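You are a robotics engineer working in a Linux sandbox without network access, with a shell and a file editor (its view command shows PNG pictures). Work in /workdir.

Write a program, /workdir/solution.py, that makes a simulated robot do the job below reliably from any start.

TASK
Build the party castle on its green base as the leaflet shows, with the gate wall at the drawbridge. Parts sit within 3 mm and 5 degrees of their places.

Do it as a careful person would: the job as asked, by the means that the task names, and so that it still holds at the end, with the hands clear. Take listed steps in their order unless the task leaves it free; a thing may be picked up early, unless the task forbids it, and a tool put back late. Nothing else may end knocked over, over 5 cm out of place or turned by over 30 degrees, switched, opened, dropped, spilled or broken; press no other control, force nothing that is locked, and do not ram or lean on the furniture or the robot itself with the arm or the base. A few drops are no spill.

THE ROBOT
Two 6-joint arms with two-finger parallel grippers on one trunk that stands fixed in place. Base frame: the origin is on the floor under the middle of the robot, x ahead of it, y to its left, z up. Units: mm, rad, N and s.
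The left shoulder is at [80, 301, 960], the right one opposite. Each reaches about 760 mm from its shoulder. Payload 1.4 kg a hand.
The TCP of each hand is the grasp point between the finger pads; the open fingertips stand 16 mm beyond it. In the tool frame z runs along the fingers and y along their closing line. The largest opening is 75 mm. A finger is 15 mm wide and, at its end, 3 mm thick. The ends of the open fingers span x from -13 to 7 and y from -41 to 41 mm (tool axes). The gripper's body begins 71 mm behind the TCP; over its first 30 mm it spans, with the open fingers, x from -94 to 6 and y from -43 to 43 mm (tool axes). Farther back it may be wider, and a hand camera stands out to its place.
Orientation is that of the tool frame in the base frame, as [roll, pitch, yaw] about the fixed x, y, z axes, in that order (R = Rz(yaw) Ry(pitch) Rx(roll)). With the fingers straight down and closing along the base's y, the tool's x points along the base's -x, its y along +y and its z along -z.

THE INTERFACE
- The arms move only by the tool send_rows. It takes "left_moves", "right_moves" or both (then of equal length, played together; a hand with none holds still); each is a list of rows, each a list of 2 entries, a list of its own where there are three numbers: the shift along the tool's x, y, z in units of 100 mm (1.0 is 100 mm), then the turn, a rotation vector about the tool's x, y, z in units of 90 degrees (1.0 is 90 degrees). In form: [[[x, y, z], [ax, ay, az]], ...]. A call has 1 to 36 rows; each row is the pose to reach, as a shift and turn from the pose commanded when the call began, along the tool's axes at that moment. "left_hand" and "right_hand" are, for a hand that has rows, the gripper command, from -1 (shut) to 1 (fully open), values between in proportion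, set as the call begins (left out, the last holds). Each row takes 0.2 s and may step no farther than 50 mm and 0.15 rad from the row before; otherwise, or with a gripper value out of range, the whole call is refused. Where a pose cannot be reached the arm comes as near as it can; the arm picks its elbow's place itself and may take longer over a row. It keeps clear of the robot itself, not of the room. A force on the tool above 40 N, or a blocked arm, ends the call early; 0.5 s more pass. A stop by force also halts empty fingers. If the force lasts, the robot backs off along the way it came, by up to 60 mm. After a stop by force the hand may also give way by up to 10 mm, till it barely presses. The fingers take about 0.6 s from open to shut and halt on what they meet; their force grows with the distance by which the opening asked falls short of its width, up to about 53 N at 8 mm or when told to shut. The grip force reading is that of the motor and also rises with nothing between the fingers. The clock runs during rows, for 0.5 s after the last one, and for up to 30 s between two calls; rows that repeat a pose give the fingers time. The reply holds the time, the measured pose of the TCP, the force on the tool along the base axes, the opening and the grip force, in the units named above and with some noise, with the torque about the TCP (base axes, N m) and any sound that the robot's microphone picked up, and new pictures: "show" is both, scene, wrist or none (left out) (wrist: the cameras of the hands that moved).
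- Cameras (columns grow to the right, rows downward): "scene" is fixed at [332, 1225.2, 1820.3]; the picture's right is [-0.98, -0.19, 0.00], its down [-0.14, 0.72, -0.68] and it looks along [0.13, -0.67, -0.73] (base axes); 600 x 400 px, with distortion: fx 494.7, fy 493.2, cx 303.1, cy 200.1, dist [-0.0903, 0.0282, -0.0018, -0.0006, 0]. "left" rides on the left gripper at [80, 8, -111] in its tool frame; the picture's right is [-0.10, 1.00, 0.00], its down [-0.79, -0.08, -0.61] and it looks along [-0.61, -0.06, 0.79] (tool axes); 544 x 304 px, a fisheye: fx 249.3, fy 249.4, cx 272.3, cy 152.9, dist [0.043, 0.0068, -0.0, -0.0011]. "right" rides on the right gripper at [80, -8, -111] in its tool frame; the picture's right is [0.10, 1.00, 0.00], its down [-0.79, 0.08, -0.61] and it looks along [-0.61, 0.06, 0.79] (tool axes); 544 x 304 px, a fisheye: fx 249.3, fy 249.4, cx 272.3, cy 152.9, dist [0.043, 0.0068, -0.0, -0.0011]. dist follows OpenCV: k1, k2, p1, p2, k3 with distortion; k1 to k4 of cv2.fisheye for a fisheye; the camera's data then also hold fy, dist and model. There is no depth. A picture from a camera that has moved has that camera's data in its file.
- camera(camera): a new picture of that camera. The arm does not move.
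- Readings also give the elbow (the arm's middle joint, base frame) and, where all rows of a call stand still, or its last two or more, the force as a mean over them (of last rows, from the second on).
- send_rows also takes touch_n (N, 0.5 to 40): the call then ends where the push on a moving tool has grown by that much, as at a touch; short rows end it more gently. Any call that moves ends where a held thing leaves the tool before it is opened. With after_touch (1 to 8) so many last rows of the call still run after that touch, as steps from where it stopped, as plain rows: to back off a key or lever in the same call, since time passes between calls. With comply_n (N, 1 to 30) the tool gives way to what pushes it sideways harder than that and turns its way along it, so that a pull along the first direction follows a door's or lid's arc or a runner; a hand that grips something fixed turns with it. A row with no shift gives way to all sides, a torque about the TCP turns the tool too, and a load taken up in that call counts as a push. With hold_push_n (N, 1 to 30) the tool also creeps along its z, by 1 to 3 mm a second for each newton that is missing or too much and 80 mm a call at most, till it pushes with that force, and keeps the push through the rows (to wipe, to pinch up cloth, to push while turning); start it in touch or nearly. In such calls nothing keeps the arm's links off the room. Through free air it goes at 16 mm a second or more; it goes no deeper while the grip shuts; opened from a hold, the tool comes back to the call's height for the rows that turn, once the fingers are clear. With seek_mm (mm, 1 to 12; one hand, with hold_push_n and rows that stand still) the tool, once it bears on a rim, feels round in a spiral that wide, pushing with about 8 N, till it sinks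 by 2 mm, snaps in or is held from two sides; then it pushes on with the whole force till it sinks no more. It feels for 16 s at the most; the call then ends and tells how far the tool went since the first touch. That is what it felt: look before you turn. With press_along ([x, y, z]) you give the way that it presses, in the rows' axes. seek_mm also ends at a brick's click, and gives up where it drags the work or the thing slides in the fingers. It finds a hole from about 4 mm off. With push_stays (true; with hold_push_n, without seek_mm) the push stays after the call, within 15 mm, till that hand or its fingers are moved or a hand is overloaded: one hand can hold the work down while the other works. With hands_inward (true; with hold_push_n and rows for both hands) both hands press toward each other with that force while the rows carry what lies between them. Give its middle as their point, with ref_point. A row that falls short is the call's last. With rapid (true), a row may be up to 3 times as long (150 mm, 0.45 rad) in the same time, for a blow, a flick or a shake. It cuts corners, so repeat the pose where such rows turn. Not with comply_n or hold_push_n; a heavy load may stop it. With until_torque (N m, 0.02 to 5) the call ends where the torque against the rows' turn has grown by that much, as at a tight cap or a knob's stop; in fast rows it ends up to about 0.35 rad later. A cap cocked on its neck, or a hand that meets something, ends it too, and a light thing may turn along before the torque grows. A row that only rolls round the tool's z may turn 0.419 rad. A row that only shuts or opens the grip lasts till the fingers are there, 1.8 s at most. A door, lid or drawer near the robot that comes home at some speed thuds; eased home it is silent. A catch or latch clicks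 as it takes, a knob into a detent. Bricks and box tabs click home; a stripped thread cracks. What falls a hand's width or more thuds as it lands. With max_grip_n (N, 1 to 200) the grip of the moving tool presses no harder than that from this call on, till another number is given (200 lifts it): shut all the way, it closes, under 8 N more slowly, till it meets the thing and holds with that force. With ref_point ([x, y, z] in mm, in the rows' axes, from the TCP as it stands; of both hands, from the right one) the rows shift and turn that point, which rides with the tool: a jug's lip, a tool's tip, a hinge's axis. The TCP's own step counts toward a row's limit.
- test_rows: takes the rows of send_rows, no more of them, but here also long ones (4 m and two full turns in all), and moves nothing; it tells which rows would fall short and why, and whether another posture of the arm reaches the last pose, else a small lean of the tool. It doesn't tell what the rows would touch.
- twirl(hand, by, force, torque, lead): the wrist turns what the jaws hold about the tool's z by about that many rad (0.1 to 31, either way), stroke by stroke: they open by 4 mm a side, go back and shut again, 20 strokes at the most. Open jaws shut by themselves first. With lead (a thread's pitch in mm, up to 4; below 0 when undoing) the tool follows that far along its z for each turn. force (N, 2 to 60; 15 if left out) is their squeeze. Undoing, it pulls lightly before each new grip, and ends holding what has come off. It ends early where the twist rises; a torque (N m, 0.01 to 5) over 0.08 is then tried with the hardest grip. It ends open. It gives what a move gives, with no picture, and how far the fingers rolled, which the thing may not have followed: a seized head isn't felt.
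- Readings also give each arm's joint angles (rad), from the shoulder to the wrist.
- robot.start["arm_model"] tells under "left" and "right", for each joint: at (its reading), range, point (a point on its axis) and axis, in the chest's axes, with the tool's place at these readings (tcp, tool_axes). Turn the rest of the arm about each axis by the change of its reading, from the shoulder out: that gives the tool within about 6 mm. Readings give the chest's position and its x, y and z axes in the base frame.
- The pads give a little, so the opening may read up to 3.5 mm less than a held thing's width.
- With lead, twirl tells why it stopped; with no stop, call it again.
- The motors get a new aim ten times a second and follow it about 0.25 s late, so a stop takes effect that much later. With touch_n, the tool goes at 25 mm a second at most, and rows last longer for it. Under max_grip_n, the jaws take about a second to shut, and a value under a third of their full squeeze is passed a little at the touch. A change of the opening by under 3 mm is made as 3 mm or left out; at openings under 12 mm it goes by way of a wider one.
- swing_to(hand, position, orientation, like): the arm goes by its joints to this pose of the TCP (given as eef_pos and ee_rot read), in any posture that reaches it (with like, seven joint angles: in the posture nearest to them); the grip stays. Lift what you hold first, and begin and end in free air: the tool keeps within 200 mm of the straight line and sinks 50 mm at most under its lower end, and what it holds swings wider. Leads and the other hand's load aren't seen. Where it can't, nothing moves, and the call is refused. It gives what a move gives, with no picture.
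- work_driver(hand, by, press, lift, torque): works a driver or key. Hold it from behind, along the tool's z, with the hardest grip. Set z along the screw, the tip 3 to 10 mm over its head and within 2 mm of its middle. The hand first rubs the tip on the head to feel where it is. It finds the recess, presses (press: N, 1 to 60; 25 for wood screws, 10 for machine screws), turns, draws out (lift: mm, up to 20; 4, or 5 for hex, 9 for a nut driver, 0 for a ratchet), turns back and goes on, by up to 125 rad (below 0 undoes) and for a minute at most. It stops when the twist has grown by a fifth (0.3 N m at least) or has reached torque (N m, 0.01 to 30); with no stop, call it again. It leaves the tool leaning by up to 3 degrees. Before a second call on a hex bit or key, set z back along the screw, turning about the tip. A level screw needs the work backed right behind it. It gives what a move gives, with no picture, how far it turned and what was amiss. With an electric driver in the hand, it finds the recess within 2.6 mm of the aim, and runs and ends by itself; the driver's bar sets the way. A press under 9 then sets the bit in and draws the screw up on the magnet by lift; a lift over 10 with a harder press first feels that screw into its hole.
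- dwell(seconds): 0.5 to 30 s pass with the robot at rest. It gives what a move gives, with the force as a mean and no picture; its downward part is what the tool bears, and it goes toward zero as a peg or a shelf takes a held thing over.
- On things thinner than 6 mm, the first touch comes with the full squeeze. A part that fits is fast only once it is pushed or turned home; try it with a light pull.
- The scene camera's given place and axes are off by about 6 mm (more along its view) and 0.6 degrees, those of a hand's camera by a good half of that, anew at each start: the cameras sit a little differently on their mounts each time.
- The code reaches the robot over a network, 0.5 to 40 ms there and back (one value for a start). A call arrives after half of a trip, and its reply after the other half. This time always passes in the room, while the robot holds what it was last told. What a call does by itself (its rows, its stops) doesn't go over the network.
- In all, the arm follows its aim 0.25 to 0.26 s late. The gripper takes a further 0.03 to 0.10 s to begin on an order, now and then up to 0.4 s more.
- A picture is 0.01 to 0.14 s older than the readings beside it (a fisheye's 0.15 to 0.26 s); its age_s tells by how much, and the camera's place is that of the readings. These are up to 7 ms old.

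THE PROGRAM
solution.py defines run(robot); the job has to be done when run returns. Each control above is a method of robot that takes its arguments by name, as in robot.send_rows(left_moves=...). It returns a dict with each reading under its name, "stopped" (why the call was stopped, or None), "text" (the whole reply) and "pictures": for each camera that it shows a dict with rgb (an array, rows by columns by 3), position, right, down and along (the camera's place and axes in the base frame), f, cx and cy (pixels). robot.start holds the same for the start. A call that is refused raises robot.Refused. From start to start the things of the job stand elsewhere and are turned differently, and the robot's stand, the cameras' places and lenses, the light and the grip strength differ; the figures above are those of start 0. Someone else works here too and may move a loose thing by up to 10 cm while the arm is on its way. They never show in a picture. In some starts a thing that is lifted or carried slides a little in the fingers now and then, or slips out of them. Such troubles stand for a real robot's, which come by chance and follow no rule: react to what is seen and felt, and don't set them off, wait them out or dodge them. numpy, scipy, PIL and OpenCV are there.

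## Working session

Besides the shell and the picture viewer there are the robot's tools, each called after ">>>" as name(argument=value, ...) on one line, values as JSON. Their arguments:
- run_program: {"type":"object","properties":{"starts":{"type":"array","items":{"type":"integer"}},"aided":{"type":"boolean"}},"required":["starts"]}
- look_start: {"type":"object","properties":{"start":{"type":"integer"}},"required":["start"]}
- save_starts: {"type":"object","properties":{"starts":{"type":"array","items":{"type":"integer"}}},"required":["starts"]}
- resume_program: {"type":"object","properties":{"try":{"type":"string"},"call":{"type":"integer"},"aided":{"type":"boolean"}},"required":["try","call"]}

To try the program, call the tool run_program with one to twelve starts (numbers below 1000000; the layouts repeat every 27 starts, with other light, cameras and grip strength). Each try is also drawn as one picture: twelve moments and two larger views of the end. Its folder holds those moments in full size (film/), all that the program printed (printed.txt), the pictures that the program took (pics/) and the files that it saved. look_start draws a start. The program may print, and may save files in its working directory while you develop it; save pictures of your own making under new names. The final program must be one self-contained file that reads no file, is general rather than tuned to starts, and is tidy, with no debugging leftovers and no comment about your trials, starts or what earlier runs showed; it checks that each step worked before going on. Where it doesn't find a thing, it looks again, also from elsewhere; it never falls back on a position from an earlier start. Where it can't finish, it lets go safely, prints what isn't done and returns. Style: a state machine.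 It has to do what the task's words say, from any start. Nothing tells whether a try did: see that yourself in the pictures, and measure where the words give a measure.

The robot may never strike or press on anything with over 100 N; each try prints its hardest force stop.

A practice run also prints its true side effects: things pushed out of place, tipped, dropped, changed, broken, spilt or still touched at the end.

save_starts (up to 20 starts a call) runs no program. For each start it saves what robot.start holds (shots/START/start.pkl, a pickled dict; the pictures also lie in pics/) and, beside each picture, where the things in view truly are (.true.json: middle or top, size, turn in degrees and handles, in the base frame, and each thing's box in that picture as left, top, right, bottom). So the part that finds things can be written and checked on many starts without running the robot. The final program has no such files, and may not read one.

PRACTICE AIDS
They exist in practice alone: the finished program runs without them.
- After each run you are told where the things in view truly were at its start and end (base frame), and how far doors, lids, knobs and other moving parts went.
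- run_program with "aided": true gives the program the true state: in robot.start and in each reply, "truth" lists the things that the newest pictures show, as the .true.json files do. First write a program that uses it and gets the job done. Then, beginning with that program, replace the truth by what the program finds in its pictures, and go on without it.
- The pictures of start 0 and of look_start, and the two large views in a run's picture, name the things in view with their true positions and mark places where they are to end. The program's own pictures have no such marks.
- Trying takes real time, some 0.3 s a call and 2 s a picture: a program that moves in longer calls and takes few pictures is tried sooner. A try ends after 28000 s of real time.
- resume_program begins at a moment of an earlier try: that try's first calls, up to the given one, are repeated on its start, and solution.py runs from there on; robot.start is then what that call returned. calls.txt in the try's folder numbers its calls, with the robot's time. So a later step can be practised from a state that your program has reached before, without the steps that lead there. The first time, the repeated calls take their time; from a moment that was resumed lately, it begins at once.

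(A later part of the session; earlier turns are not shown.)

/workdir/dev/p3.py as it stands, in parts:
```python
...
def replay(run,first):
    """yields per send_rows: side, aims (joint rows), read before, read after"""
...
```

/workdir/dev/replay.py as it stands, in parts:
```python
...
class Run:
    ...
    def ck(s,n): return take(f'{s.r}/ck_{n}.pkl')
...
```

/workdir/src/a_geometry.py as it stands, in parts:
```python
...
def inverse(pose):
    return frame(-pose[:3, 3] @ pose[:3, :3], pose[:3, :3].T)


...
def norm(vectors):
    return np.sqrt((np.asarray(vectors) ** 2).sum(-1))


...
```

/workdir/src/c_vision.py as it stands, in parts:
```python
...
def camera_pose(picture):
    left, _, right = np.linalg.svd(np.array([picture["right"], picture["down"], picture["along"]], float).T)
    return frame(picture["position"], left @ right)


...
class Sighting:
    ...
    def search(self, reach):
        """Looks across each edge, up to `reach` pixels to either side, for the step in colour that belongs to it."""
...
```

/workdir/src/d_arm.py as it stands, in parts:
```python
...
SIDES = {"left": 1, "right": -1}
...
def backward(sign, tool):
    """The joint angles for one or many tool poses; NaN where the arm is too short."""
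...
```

```bash
cd /workdir && cat > dev/t103.py <<'E'
exec(open('/workdir/dev/replay.py').read())
rows=[]
for d in sorted(glob.glob('/workdir/runs/06[245]_*')+glob.glob('/workdir/runs/05[89]_*')):
    R=Run(os.path.basename(d)); L=R.log
    for i,l in enumerate(L):
        if l.split()[2]!='GRASP': continue
        seg=[]
        for k in L[i+1:]:
            seg.append(k)
            if k.split()[2] in('CHOOSE','RECOVER'): break
        c=[k for k in seg if 'tool-miss' in k]
        if len(c)<3 or not any('grip' in k or 'trim' in k or '40 N' in k for k in seg): continue
        n=int(c[-1].split()[0]); p=R.M.get(n)
        if not p: continue
        side='right' if 'right' in os.path.basename(p) else 'left'; sign=SIDES[side]
        if not hasattr(R,'b'): R.b=R.ck(R.cks[0])
        a=R.b.arms[side=='right']; q=backward(sign,camera_pose(json.load(open(p[:-3]+'json')))@inverse(a.given_mount))
        T=[float(x) for x in re.search(r"tool-miss', array\(\[(.*?)\]",c[-1]).group(1).split(',')]
        F=[np.array(x.split(),float) for k in seg for x in re.findall(r'(?:trim|grip \S+ -> \S+) F \[(.*?)\]',k)]
        rows.append((q[2],q[3],norm(np.array(T[:2])),T[2],norm(F[0]) if F else np.nan,any('40 N' in k for k in seg),'roof' in c[-1]))
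A=np.array(rows,float)
for lo,hi in((0,1),(1,2),(2,2.4),(2.4,2.6),(2.6,2.7),(2.7,2.8),(2.8,3)):
    r=A[(A[:,0]>=lo)&(A[:,0]<hi)]
    if len(r): print(lo,hi,len(r),'roofs',int(r[:,6].sum()),'xy',np.round(np.percentile(r[:,2],[50,90]),1),'z',np.round(np.percentile(r[:,3],[10,50,90]),1),'F',np.round(np.nanpercentile(r[:,4],[50,90]),0),'stops',r[:,5].sum())
print(np.round(A[A[:,0]>2.72],2))
E
python3 dev/t103.py; grep -n "LOWEST\|def leeway" -A3 src/d_arm.py src/e_calibration.py | head -40
```

```text
0 1 234 roofs 33 xy [2.1 4. ] z [1.  4.3 8.5] F [ 6. 13.] stops 0.0
1 2 494 roofs 82 xy [1.6 2.9] z [-0.2  1.7  3.8] F [4. 8.] stops 0.0
2 2.4 162 roofs 55 xy [1.7 2.9] z [-1.5 -0.3  1.2] F [3. 5.] stops 0.0
2.4 2.6 56 roofs 37 xy [2.3 3.8] z [-1.7 -0.6  0.6] F [3. 4.] stops 0.0
2.6 2.7 27 roofs 24 xy [2.6 5.9] z [-1.9 -0.6  0.3] F [3. 6.] stops 0.0
2.7 2.8 8 roofs 8 xy [3.4 5.6] z [-1.1 -0.4  0.7] F [3. 4.] stops 0.0
2.8 3 6 roofs 6 xy [ 9.  10.9] z [-1.2  8.2 17. ] F [32. 34.] stops 5.0
[[ 2.75 -0.47  3.31 -0.8   3.23  0.    1.  ]
 [ 2.81 -0.22  7.22 17.1    nan  1.    1.  ]
 [ 2.89 -0.49  8.5  -0.5  32.1   1.    1.  ]
 [ 2.82 -0.19  9.4  16.9    nan  1.    1.  ]
 [ 2.86 -0.28  9.92 16.7    nan  1.    1.  ]
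 [ 2.74  0.2   7.54 -0.5   2.48  0.    1.  ]
 [ 2.9  -0.64 11.85 -0.3  34.14  1.    1.  ]
 [ 2.86 -0.6   5.62 -1.8  23.87  0.    1.  ]
 [ 2.73  0.18  3.42 -1.8   4.83  0.    1.  ]
 [ 2.77 -0.3   4.79  0.6   3.73  0.    1.  ]]
src/d_arm.py:9:LOWEST = np.array([-2.583, -1.536, ELBOW_BEND + 0.185, -1.536, 0.235, -2.059])
src/d_arm.py-10-HIGHEST = np.array([3.019, 2.059, 3.054, 1.536, 2.907, 2.059])
src/d_arm.py-11-DOWN = np.diag([-1.0, 1.0, -1.0])
src/d_arm.py-12-FULL_OPENING = 75.0
--
src/d_arm.py:73:def leeway(joints):
src/d_arm.py-74-    """How far postures are from the joints' limits, in rad; negative if out of reach."""
src/d_arm.py:75:    return np.nan_to_num(np.minimum(joints - LOWEST, HIGHEST - joints).min(-1), nan=-1.0)
src/d_arm.py-76-
src/d_arm.py-77-
src/d_arm.py-78-def weight_torques(sign, joints):
--
src/e_calibration.py:35:    def leeway(self, joints):
src/e_calibration.py-36-        """How far the motors' aims would be from their limits, in rad."""
src/e_calibration.py-37-        return leeway(joints - self.offsets) - 0.03
src/e_calibration.py-38-
```

```bash
cd /workdir && ls && wc -l src/* && cat dev/options.txt && cat dev/build.sh && cat src/d_arm.py
```

```text
__pycache__
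cks
cks4
dev
flagset
mont.py
old
pics
runs
shots
solution.py
src
start0
tr.py
viz
   103 src/a_geometry.py
   244 src/b_shapes.py
   245 src/c_vision.py
   125 src/d_arm.py
    81 src/e_calibration.py
   163 src/f_space.py
   203 src/g_driver.py
   233 src/i_finding.py
   295 src/j_planning.py
   366 src/y_workshop.py
   537 src/z_builder.py
  2595 total
parts=99 troubles=8 views=1
#!/bin/sh
# build.sh [dev main file]
cd /workdir
if [ -n "$1" ]; then cat src/[a-z]_*.py dev/keep.py "$@" > solution.py; else cat src/[a-z]_*.py > solution.py; fi
python3 -m py_compile solution.py


# ---------------------------------------------------------------- the arms' build

SIDES = {"left": 1, "right": -1}
SHOULDER_OUT, UPPER_ARM, FOREARM, ELBOW_BEND, WRIST_DROP = 20.0, 264.0, math.hypot(245, 60), math.atan2(60, 245), 74.0
WRIST_TO_TCP, MOTOR_OUT = np.array([44.0, 0.0, 166.3]), 68.0
# The joints' limits, drawn in to keep clear of a straight elbow and of a locked wrist.
LOWEST = np.array([-2.583, -1.536, ELBOW_BEND + 0.185, -1.536, 0.235, -2.059])
HIGHEST = np.array([3.019, 2.059, 3.054, 1.536, 2.907, 2.059])
DOWN = np.diag([-1.0, 1.0, -1.0])
FULL_OPENING = 75.0


def turns(axis, angles):
    """Rotation matrices about a base axis (0, 1 or 2), one for each angle."""
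    i, j = (axis + 1) % 3, (axis + 2) % 3
    matrices = np.zeros(np.shape(angles) + (3, 3))
    matrices[..., axis, axis] = 1
    matrices[..., i, i] = matrices[..., j, j] = np.cos(angles)
    matrices[..., j, i] = np.sin(angles)
    matrices[..., i, j] = -np.sin(angles)
    return matrices


def tool_axes(heading, tilt):
    """Fingers leaning out from straight down by `tilt`, toward `heading`."""
    return turns(2, heading) @ turns(1, -np.asarray(tilt)) @ DOWN


def hub(sign):
    return np.array([60.0, 300.0 * sign, 960.0])


def links(sign, joints):
    """The tool's pose and the places of shoulder, elbow, wrist pitch, wrist roll and its motor, for one or many postures."""
    q = np.moveaxis(np.asarray(joints, float), -1, 0)
    swing = turns(2, -sign * q[0])
    pitched = swing @ turns(1, q[1] + q[2] + q[3] - math.pi)
    shoulder = hub(sign) + SHOULDER_OUT * swing[..., 0]
    elbow = shoulder + UPPER_ARM * (swing @ turns(1, q[1]))[..., 2]
    pitch = elbow + FOREARM * (swing @ turns(1, q[1] + q[2] - ELBOW_BEND))[..., 2]
    roll = pitch - WRIST_DROP * pitched[..., 2]
    tool = np.zeros(q.shape[1:] + (4, 4))
    tool[..., :3, :3] = pitched @ turns(0, sign * (q[4] - math.pi / 2)) @ turns(2, sign * q[5]) @ DOWN
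    tool[..., :3, 3] = roll + tool[..., :3, :3] @ WRIST_TO_TCP
    tool[..., 3, 3] = 1
    return tool, np.stack([shoulder, elbow, pitch, roll, roll + MOTOR_OUT * pitched[..., 0]], -2)


def forward(sign, joints):
    return links(sign, joints)[0]


def backward(sign, tool):
    """The joint angles for one or many tool poses; NaN where the arm is too short."""
    axes = tool[..., :3, :3]
    roll = tool[..., :3, 3] - axes @ WRIST_TO_TCP - hub(sign)
    swing = np.arctan2(roll[..., 1], roll[..., 0])
    local = turns(2, -swing) @ axes @ DOWN
    pitch = np.arctan2(local[..., 0, 2], local[..., 2, 2])
    out = np.hypot(roll[..., 0], roll[..., 1]) - SHOULDER_OUT + WRIST_DROP * np.sin(pitch)
    up = roll[..., 2] + WRIST_DROP * np.cos(pitch)
    cosine = (out * out + up * up - UPPER_ARM ** 2 - FOREARM ** 2) / (2 * UPPER_ARM * FOREARM)
    bend = np.where(abs(cosine) < 1.01, np.arccos(np.clip(cosine, -1, 1)), np.nan)
    shoulder = np.arctan2(out, up) - np.arctan2(FOREARM * np.sin(bend), UPPER_ARM + FOREARM * np.cos(bend))
    elbow = bend + ELBOW_BEND
    return np.stack([-sign * swing, shoulder, elbow, pitch + math.pi - shoulder - elbow,
                     sign * np.arcsin(np.clip(-local[..., 1, 2], -1, 1)) + math.pi / 2,
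                     sign * np.arctan2(local[..., 1, 0], local[..., 1, 1])], -1)


def leeway(joints):
    """How far postures are from the joints' limits, in rad; negative if out of reach."""
    return np.nan_to_num(np.minimum(joints - LOWEST, HIGHEST - joints).min(-1), nan=-1.0)


def weight_torques(sign, joints):
    """Roughly the torque that the arm's own weight puts on each joint, in N m."""
    tool, places = links(sign, joints)
    shoulder, elbow, pitch, roll, _ = np.moveaxis(places, -2, 0)
    fingers, level = tool[..., :3, 2], turns(2, -sign * np.asarray(joints)[..., 0])[..., 1]
    masses = [(1.2, (shoulder + elbow) / 2), (0.8, (elbow + pitch) / 2), (0.45, (pitch + roll) / 2),
              (1.1, roll + 58 * fingers)]
    hinges = [(shoulder, level), (elbow, level), (pitch, level), (roll, sign * cross(level, unit(pitch - roll)))]
    torques = [sum(-9.81e-3 * mass * cross(axis, middle - place)[..., 2] for mass, middle in masses[i:])
               for i, (place, axis) in enumerate(hinges)]
    return np.stack([0 * torques[0], *torques, 0 * torques[0]], -1)


def finger_solids(sign, opening):
    """One finger, from sections at its depths: (z, far edge's x, pad's recess, thickness)."""
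    sections = [(16, -5.8, -0.2, 2.75), (-11.2, -29.7, 0.93, 7.5), (-30, -46.3, 1.7, 15.25), (-44, -67, 2.2, 20.5),
                (-50, -93, 2.5, 23.5), (-72, -93, 2.5, 24)]
    rings = [[(x, sign * (opening / 2 + y), z) for x in (6.15, far) for y in (recess, thick)] for z, far, recess, thick in sections]
    return [Solid(rings[0] + rings[1], "black"), Solid(rings[1] + rings[2], "black"),
            Solid(rings[2] + rings[3]), Solid(rings[3] + rings[4] + rings[5])]


@functools.lru_cache(maxsize=None)
def hand_shape(opening):
    """The gripper in its tool frame, open by so many (whole) mm."""
    rails = box((-94, 6), (-43, 43), (-101, -73))
    rack = box((-10, 6), (-41, 41), (-76, -62))
    return Shape([*finger_solids(1, opening), *finger_solids(-1, opening), rails, rack], spacing=2.0)


@functools.lru_cache(maxsize=None)
def wrist_shape(sign):
    """What lies behind the gripper, in its tool frame: the motor housing, and the camera on its stick."""
    housing = Solid(np.add(circle(32, -101, 8) + circle(32, -196, 8), (-44, 0, 0)))
    camera = box((67, 93), (8 * sign - 13, 8 * sign + 13), (-128, -100))
    return Shape([housing, camera, box((-10, 70), (8 * sign - 7, 8 * sign + 7), (-130, -103))])


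@functools.lru_cache(maxsize=None)
def limb_shape(length, radius):
    return Shape([turned([(radius / 2, -radius), (radius, -radius / 3), (radius, length + radius / 3),
                          (radius / 2, length + radius)], 8)])


def limb(start, end, radius):
    """A body round the line between two joints."""
    way = unit(end - start)
    return Body(frame(start, rotation(unit(cross(Z, way) + 1e-9 * X) * math.acos(way[2]))), limb_shape(round(norm(end - start)), radius))
```

```bash
cd /workdir && cat src/j_planning.py
```

```text
# ---------------------------------------------------------------- grasps and plans

SNUG = 3.5  # the least clearance of a hand at a grasp unless there is no other way, in mm
WIDE = 24.0  # the clearance that a hand likes to keep from the castle while it takes a part
BACK_OFF, LIFT, HOVER = 55.0, 34.0, 14.0
FLAG_DEPTH = 21.0

# A way to hold a part: the tool's pose and the point between the pads in the part's frame, the part's width there,
# how much wider the fingers are to open, and how little it is liked.
Grasp = collections.namedtuple("Grasp", "tool pinch width spare cost")


def grasp(pinch, pad, axes, width, spare, cost):
    return Grasp(frame(pinch, axes) @ frame(np.negative(pad)), np.array(pinch, float), width, spare, cost)


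def tower_grasps():
    return [grasp((0, 0, height), (-5, 0, 2), tool_axes(0.0, tilt * DEG), 2 * TOWER_HALF, 26,
                  min(((tilt - 20) / 40) ** 2, 5 + abs(tilt) / 60) + abs(72 - height) / 25)
            for height in (84, 72, 56, 42, 28) for tilt in np.arange(-150, 151, 7.5)]


def wall_grasps(height):
    faces = [grasp((x, 0, height - depth), (-3, 0, 7), tool_axes(0.0, tilt * DEG), WALL_THICK, 26,
                   ((tilt - 20) / 40) ** 2 + abs(x) / 25 + (26 - depth) / 16)
             for depth in (13, 26) for x in (-42, -28, -14, 0, 14, 28, 42) for tilt in np.arange(-60, 91, 7.5)]
    flat = rotation(X * math.pi / 2)
    edges = [grasp((x, 0, height / 2), (6 * np.sign(tilt), 0, 14.5), flat @ tool_axes(0.0, tilt * DEG), height, 13, 8)
             for x in (-30, 30) for tilt in (-30, -15, 0, 15, 30, 45)]
    return faces + edges * (height < FULL_OPENING - 8)


def roof_grasps():
    return [grasp((0, 0, 2.5 + 6 * abs(math.cos(tilt)) + 8 * abs(math.sin(tilt))), (0, 0, 10), tool_axes(0.0, tilt),
                  2 * ROOF_RADIUS, 21, ((tilt / DEG - 15) / 40) ** 2) for tilt in np.arange(-150, 151, 7.5) * DEG]


def flag_grasps():
    return [grasp((2, 0, 50), (-2, 0, 7), tool_axes(heading, tilt * DEG), 2 * POLE_RADIUS, 24, ((tilt - 20) / 40) ** 2)
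            for heading in (0.0, math.pi) for tilt in np.arange(-45, 91, 7.5)]


def skews(axis, most, step, price):
    """Turns by which the fingers may stand askew to a part, which then turns into line as they shut; with their costs."""
    return [(rotation(axis * sign * angle * DEG), price * (angle / most) ** 1.5 + 0.5, angle * DEG)
            for angle in np.arange(step, most + 1, step) for sign in (-1, 1)]


class Handling:
    """How a kind of part may be gripped and put down, and how exactly it has to be brought to its place."""

    def __init__(self, grasps, symmetry, askew, force, play, levers, rests, regrasp, makeshifts=()):
        """`levers` tell how many mm of the play a rad of lean and a rad of turn use up. `rests` are the leans and turns
        in which it may be set down, and `regrasp` is the cost of that. `makeshifts` are the ways to let it go before
        it is home, each as its lean, its turn, how far it still has to slide, and the cost of that."""
        self.grasps, self.force, self.play, self.rests, self.regrasp = grasps, force, play, rests, regrasp
        self.sturdy = regrasp < 20  # whether it can be set down anywhere without risk
        self.weights = np.array([1, 1, 1, levers[0], levers[0], levers[1]])
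        self.tools = np.array([each.tool for each in grasps])
        self.pinches = np.array([each.pinch for each in grasps])
        self.costs = np.array([each.cost for each in grasps])
        self.openings = np.array([each.width + each.spare for each in grasps])
        self.releases = np.minimum(self.openings, [each.width + 18 for each in grasps])
        self.symmetries = np.array([turn(Z, k * 2 * math.pi / symmetry) for k in range(symmetry)])
        self.skews = [(np.eye(3), 0.0, 0.0), *askew]
        self.makeshifts = [(0, 0, 0, 0.0), *makeshifts]


WALL_MAKESHIFTS = [(0, 0, short, short / 5) for short in (8, 16, 24, 32)] + [
    (sign * lean, 0, short, 5 + 1.5 * lean) for lean, short in ((3, 40), (6, 62), (9, 72)) for sign in (-1, 1)]
FLAG_MAKESHIFTS = [(sign * lean, 0, 0, 1 + lean / 2) for lean in (3, 6) for sign in (-1, 1)] + [
    (0, sign * angle, 0, 6 + angle / 8) for angle in (20, 40, 60) for sign in (-1, 1)]
TOWER_SKEWS = skews(Z, 24, 12, 3) + skews(X, 30, 10, 4)
TOWER_SKEWS += [(first @ second, 4 + cost + more, max(angle, other)) for first, cost, angle in skews(Z, 24, 12, 3)
                for second, more, other in skews(X, 30, 15, 4)]
RACK_PLAY = 5 * DEG  # a wall that is taken more askew than this wedges in its rack
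WALL_SKEWS = [(twist, cost + (30 if angle > RACK_PLAY else 4), angle) for twist, cost, angle in skews(X, 24, 4, 14)]
SHORT_GRIPS = [(0, 0.0), (12, 3.0)]  # how far the fingers may stop short on a tower, and the cost of that
UPRIGHT = [(0, yaw) for yaw in range(0, 360, 45)]
ROOF_HANDLING = Handling(roof_grasps(), 24, [], 25, 0.8, (15, 0), UPRIGHT[:1], 12)
HANDLING = {
    "tower": Handling(tower_grasps(), 4, TOWER_SKEWS, 30, 0.55, (14, 22),
                      [(0, yaw) for yaw in (0, 30, 60)] + [(90, yaw) for yaw in range(0, 360, 30)], 12),
    "wall": Handling(wall_grasps(WALL_HEIGHT), 2, WALL_SKEWS, 25, 0.7, (28, 53), UPRIGHT[:4], 60, WALL_MAKESHIFTS),
    "gate": Handling(wall_grasps(GATE_HEIGHT), 2, WALL_SKEWS, 25, 0.7, (28, 53), UPRIGHT[:4], 60, WALL_MAKESHIFTS),
    "blue roof": ROOF_HANDLING, "purple roof": ROOF_HANDLING,
    "flag": Handling(flag_grasps(), 1, skews(Z, 56, 8, 5), 20, 0.6, (12, 7), UPRIGHT, np.inf, FLAG_MAKESHIFTS),
}


class Slot:
    """A place in the castle: the part's pose in the base's frame, how far above that it enters its socket,
    grooves or hole, and the places whose parts hold it."""

    def __init__(self, name, kind, pose, depth, supports=()):
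        self.name, self.kind, self.pose, self.depth, self.supports = name, kind, pose, depth, supports


CORNERS = ("front left", "front right", "back right", "back left")
TOWER_TOP = TOWER_HEIGHT - SOCKET_DEPTH
TOWERS = [Slot(f"{name} tower", "tower", standing(x, y, -SOCKET_DEPTH), SOCKET_DEPTH) for name, (x, y) in zip(CORNERS, SOCKETS)]
WALLS = [Slot(name, kind, standing(*np.add(SOCKETS[i - 1], SOCKETS[i]) / 2, 0, (i + 1) % 2 * math.pi / 2), TOWER_TOP,
              (TOWERS[i - 1], TOWERS[i]))
         for i, (name, kind) in enumerate([("left wall", "wall"), ("gate", "gate"), ("right wall", "wall"), ("back wall", "wall")])]
ROOFS = [Slot(f"{name} roof", f"{colour} roof", shifted(tower.pose, Z * TOWER_HEIGHT), PEG_HEIGHT, (tower,))
         for name, tower, colour in zip(CORNERS, TOWERS, ("purple", "blue", "purple", "blue"))]
FLAGS = [Slot(f"{name} flag", "flag", shifted(roof.pose, Z * (ROOF_HEIGHT - FLAG_DEPTH)), FLAG_DEPTH, (roof,))
         for name, roof in zip(CORNERS, ROOFS)]
STEPS = [TOWERS, [WALLS[0], *WALLS[2:]], [WALLS[1]], ROOFS, FLAGS]

# A way to let go of a part: its pose then, the heights above that to come down through, and the cost.
Way = collections.namedtuple("Way", "pose rises cost")


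def slot_ways(base, slot):
    for lean, twist, short, cost in HANDLING[slot.kind].makeshifts:
        mouth = base.pose @ slot.pose @ standing(0, 0, slot.depth, twist * DEG)
        top = slot.depth - short + HOVER
        yield Way(mouth @ turn(X, lean * DEG) @ frame(Z * (short - slot.depth)),
                  np.linspace(top, 0, math.ceil(top / 30), endpoint=False), cost)


def backed_off(tools, distance):
    """Tool poses drawn away from a part, half upward and half back along the fingers."""
    poses = np.array(tools)
    poses[..., :3, 3] += distance * unit(Z - poses[..., :3, 2])
    return poses


def berth(arm, castle, tools, opening):
    """How far the hand keeps from the parts of the castle on its way down to each tool pose, up to WIDE."""
    space = Space(arm, castle, opening)
    return np.min([space.hand_clearance(backed_off(tools, distance), castle, WIDE) for distance in (0, 25, BACK_OFF)], 0)


def ease(arm, bodies, tools, opening, rises, daring=False, castle=()):
    """The cost of coming to each tool pose, of leaving it, and of rising from it by the given heights; inf if it can't.
    With `daring`, the last margins are given up. The parts in `castle` are given a wide berth where that can be done."""
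    costs, index = np.full(len(tools), np.inf), np.arange(len(tools))
    moves = [lambda poses: poses, lambda poses: backed_off(poses, BACK_OFF), lambda poses: backed_off(poses, 20)]
    moves += [functools.partial(shifted, shift=Z * rise) for rise in rises]
    postures, slack = [], np.full(len(tools), 1.0)
    for move in moves:
        joints = np.full((len(tools), 6), np.nan)
        joints[index] = arm.calibration.backward(move(tools[index]))
        slack[index] = np.minimum(slack[index], arm.calibration.leeway(joints[index]))
        index = index[slack[index] > (-0.05 if daring else -0.02)]
        postures.append(joints)
    space, room = Space(arm, bodies + arm.other.bodies(arm.other.parked), opening), np.full(len(tools), 12.0)
    for joints in postures:
        if len(index):
            room[index] = np.minimum(room[index], space.clearance(joints[index], 12.0))
            index = index[room[index] >= (-2.0 if daring else 1.0)]
    costs[index] = (4 * ((12 - room) / 8.5) ** 2 + 10 * np.maximum(0, SNUG - room)
                    + 3 * np.maximum(0, 1 - slack / 0.3) ** 2 + 800 * np.maximum(0, -slack))[index]
    costs[index] += ((WIDE - berth(arm, castle, tools[index], opening)) / 8) ** 2
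    return costs


class Options:
    """For each arm and each grasp of a part, the cheapest way found to have the hand there."""

    def __init__(self, handling, castle=()):
        self.handling, self.castle = handling, castle
        self.costs = np.full((2, len(handling.grasps)), np.inf)
        self.details = {}

    def offer(self, arms, bodies, pose, tools, openings, rises, cost, skew=0.0):
        """Tries tool poses, given in the part's frame, and keeps those that are cheaper than what is known."""
        poses = pose @ self.handling.symmetries
        for (side, arm), opening in itertools.product(enumerate(arms), np.unique(openings)):
            grasps = np.flatnonzero((openings == opening) & (self.costs[side] > cost))
            if len(grasps):
                tried = (poses[:, None] @ tools[grasps]).reshape(-1, 4, 4)
                costs = cost + ease(arm, bodies, tried, opening, rises, castle=self.castle).reshape(len(poses), -1)
                for index, best, least in zip(grasps, costs.argmin(0), costs.min(0)):
                    if least < self.costs[side, index]:
                        self.costs[side, index] = least
                        self.details[side, index] = Take(arm, self.handling.grasps[index], poses[best], tools[index],
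                                                         opening, max(rises), skew)


# How a part is taken: `pose` is the one of its equivalent poses that `tool` is given in.
Take = collections.namedtuple("Take", "arm grasp pose tool opening lift skew")


def pick_options(arms, bodies, castle, part, lift):
    """The ways to take a part where it is."""
    handling = HANDLING[part.kind]
    options = Options(handling, castle)
    for (short, price), (twist, cost, angle) in itertools.product(SHORT_GRIPS[:1 + (part.kind == "tower")], handling.skews):
        tools = handling.tools @ frame(-Z * short)
        tools[:, :3, :3] = twist @ tools[:, :3, :3]
        tools[:, :3, 3] = handling.pinches + (tools[:, :3, 3] - handling.pinches) @ twist.T
        openings = np.minimum(handling.openings + 6 * round(9 * math.sin(angle)), FULL_OPENING)
        options.offer(arms, bodies + [part], part.pose, tools, openings, [lift], cost + price, angle)
    return options


def put_options(arms, bodies, kind, ways):
    """The ways to let go of a part; where it then rests freely, they are also ways to take it up again."""
    handling = HANDLING[kind]
    options = Options(handling)
    for way in ways:
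        options.offer(arms, bodies, way.pose, handling.tools, handling.releases, way.rises, way.cost)
    return options


def cheapest(first, second):
    """The cost of the best grasp that suits both, and how it is taken."""
    total = first.costs + second.costs + 2 * first.handling.costs
    return total.min(), first.details.get(np.unravel_index(total.argmin(), total.shape))


def best_way(arm, bodies, ways):
    """The best way to let go of what an arm holds, with the one of the equivalent poses that suits it; or None."""
    handling, ways = HANDLING[arm.load.kind], list(ways)
    poses = np.array([way.pose for way in ways])[:, None] @ handling.symmetries
    costs = np.array([way.cost + ease(arm, bodies, own @ inverse(arm.hold), arm.release, way.rises, daring=True)
                      for way, own in zip(ways, poses)])
    way, symmetry = np.unravel_index(costs.argmin(), costs.shape)
    return ways[way]._replace(pose=poses[way, symmetry]) if np.isfinite(costs.min()) else None


FLAG_SKIN = np.vstack([solid.skin(1.5)[0] for solid in SHAPES["flag"].solids])


def flag_offsets(tools, pose, twist):
    """How far each point of a flag lies from the middle of the fingers, toward the one that would turn it back by `twist`,
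    for each tool pose; NaN for points that the pads would pass by."""
    x, y, z = np.moveaxis((apply(pose, FLAG_SKIN) - tools[:, None, :3, 3]) @ tools[:, :3, :3], -1, 0)
    sides = np.sign(twist * tools[:, :3, 1] @ pose[:3, 1])
    return np.where((z < 16) & (x < 6) & (x > -6 - 0.88 * (16 - z)), sides[:, None] * y, np.nan)


def touching(tool, pose, twist):
    """The opening at which a finger meets a flag."""
    return 2 * np.fmax.reduce(flag_offsets(tool[None], pose, twist)[0])


def way_to_turn(arms, bodies, flag, twist, rank):
    """A place for a hand to turn a flag back by `twist` with one finger, while the other stays clear: the best one
    if `rank` is 0, or else one so far down the list. None if there is none."""
    goal = flag.pose @ turn(Z, -twist)
    tools = np.array([goal @ frame((radius, 0, FLAG_HEIGHT - PENNANT_HEIGHT / 2), tool_axes(heading * DEG, tilt * DEG)) @ frame(-Z * 7)
                      for radius in (20, 26) for tilt in range(-45, 91, 15) for skew in range(-60, 61, 10)
                      for heading in (skew, skew + 180)])
    offsets = flag_offsets(tools, goal, twist)
    front, back = np.fmax.reduce(offsets, 1), np.fmin.reduce(offsets, 1)
    levers = np.where(offsets > front[:, None] - 1.5, FLAG_SKIN[:, 0], np.inf).min(1)
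    squareness = tools[:, :3, 1] @ goal[:3, 1]
    tools[:, :3, 3] += (np.sign(twist * squareness) * ((front + back) / 2 - 8))[:, None] * tools[:, :3, 1]
    end, start, beyond = (np.fmax.reduce(flag_offsets(tools, goal @ turn(Z, angle), twist), 1)
                          for angle in (0, twist, twist + math.copysign(12 * DEG, twist)))
    usable = (levers > 10) & (end < start) & (start < FULL_OPENING / 2 - 5) & (beyond > start + 1.5)
    tools, costs = tools[usable], (80 / levers + 3 / squareness ** 2 + 2 * tools[:, 2, 2])[usable]
    costs = np.array([costs + ease(arm, bodies + [flag], tools, FULL_OPENING, []) + ease(arm, bodies, tools, 18, []) for arm in arms])
    count = np.isfinite(costs).sum()
    if not count:
        return None
    side, best = np.unravel_index(np.argsort(costs, None)[rank % count], costs.shape)
    return Take(arms[side], None, goal, inverse(goal) @ tools[best], FULL_OPENING, 0.0, 0.0)


def ranked_jobs(now, later):
    """Pairs of a slot and a part, best first, from their costs at present and once the other slots are filled."""
    slots, parts = (list(dict.fromkeys(pair[k] for pair in now)) for k in (0, 1))

    def total(pair):
        others = [slot for slot in slots if slot is not pair[0]]
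        spare = [part for part in parts if part is not pair[1]] + [None] * (len(slots) - len(parts))
        return 1.05 * now[pair] + min(sum(later.get(other, 1000) for other in zip(others, order))
                                      for order in itertools.permutations(spare))

    return sorted(now, key=total)


def rough_cost(pick, put):
    """The cost of taking a part to a slot, with a guess at that of setting it down on the way, or of changing hands."""
    picks, puts = np.minimum(pick.costs.min(1), 60), np.minimum(put.costs.min(1), 60)
    return min(cheapest(pick, put)[0], 2.5 * min(pick.handling.regrasp, 100) + min((picks + puts).min(), 25 + picks.min() + puts.min()))


def squared(hold, grasp):
    """A part's pose in the tool frame once the fingers have turned it into line and pushed it to their middle."""
    pinch, normal = apply(hold, grasp.pinch), hold[:3, :3] @ grasp.tool[:3, 1]
    twist = unit(cross(normal, Y)) * math.acos(min(1.0, normal[1]))
    return frame(pinch * [1, 0, 1], rotation(twist) @ hold[:3, :3]) @ frame(-grasp.pinch)


def nearest_like(pose, kind, other):
    """Of the poses in which a part looks the same, the one nearest to another."""
    return min(pose @ HANDLING[kind].symmetries, key=lambda each: norm(difference(each, other)[3:]))
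```

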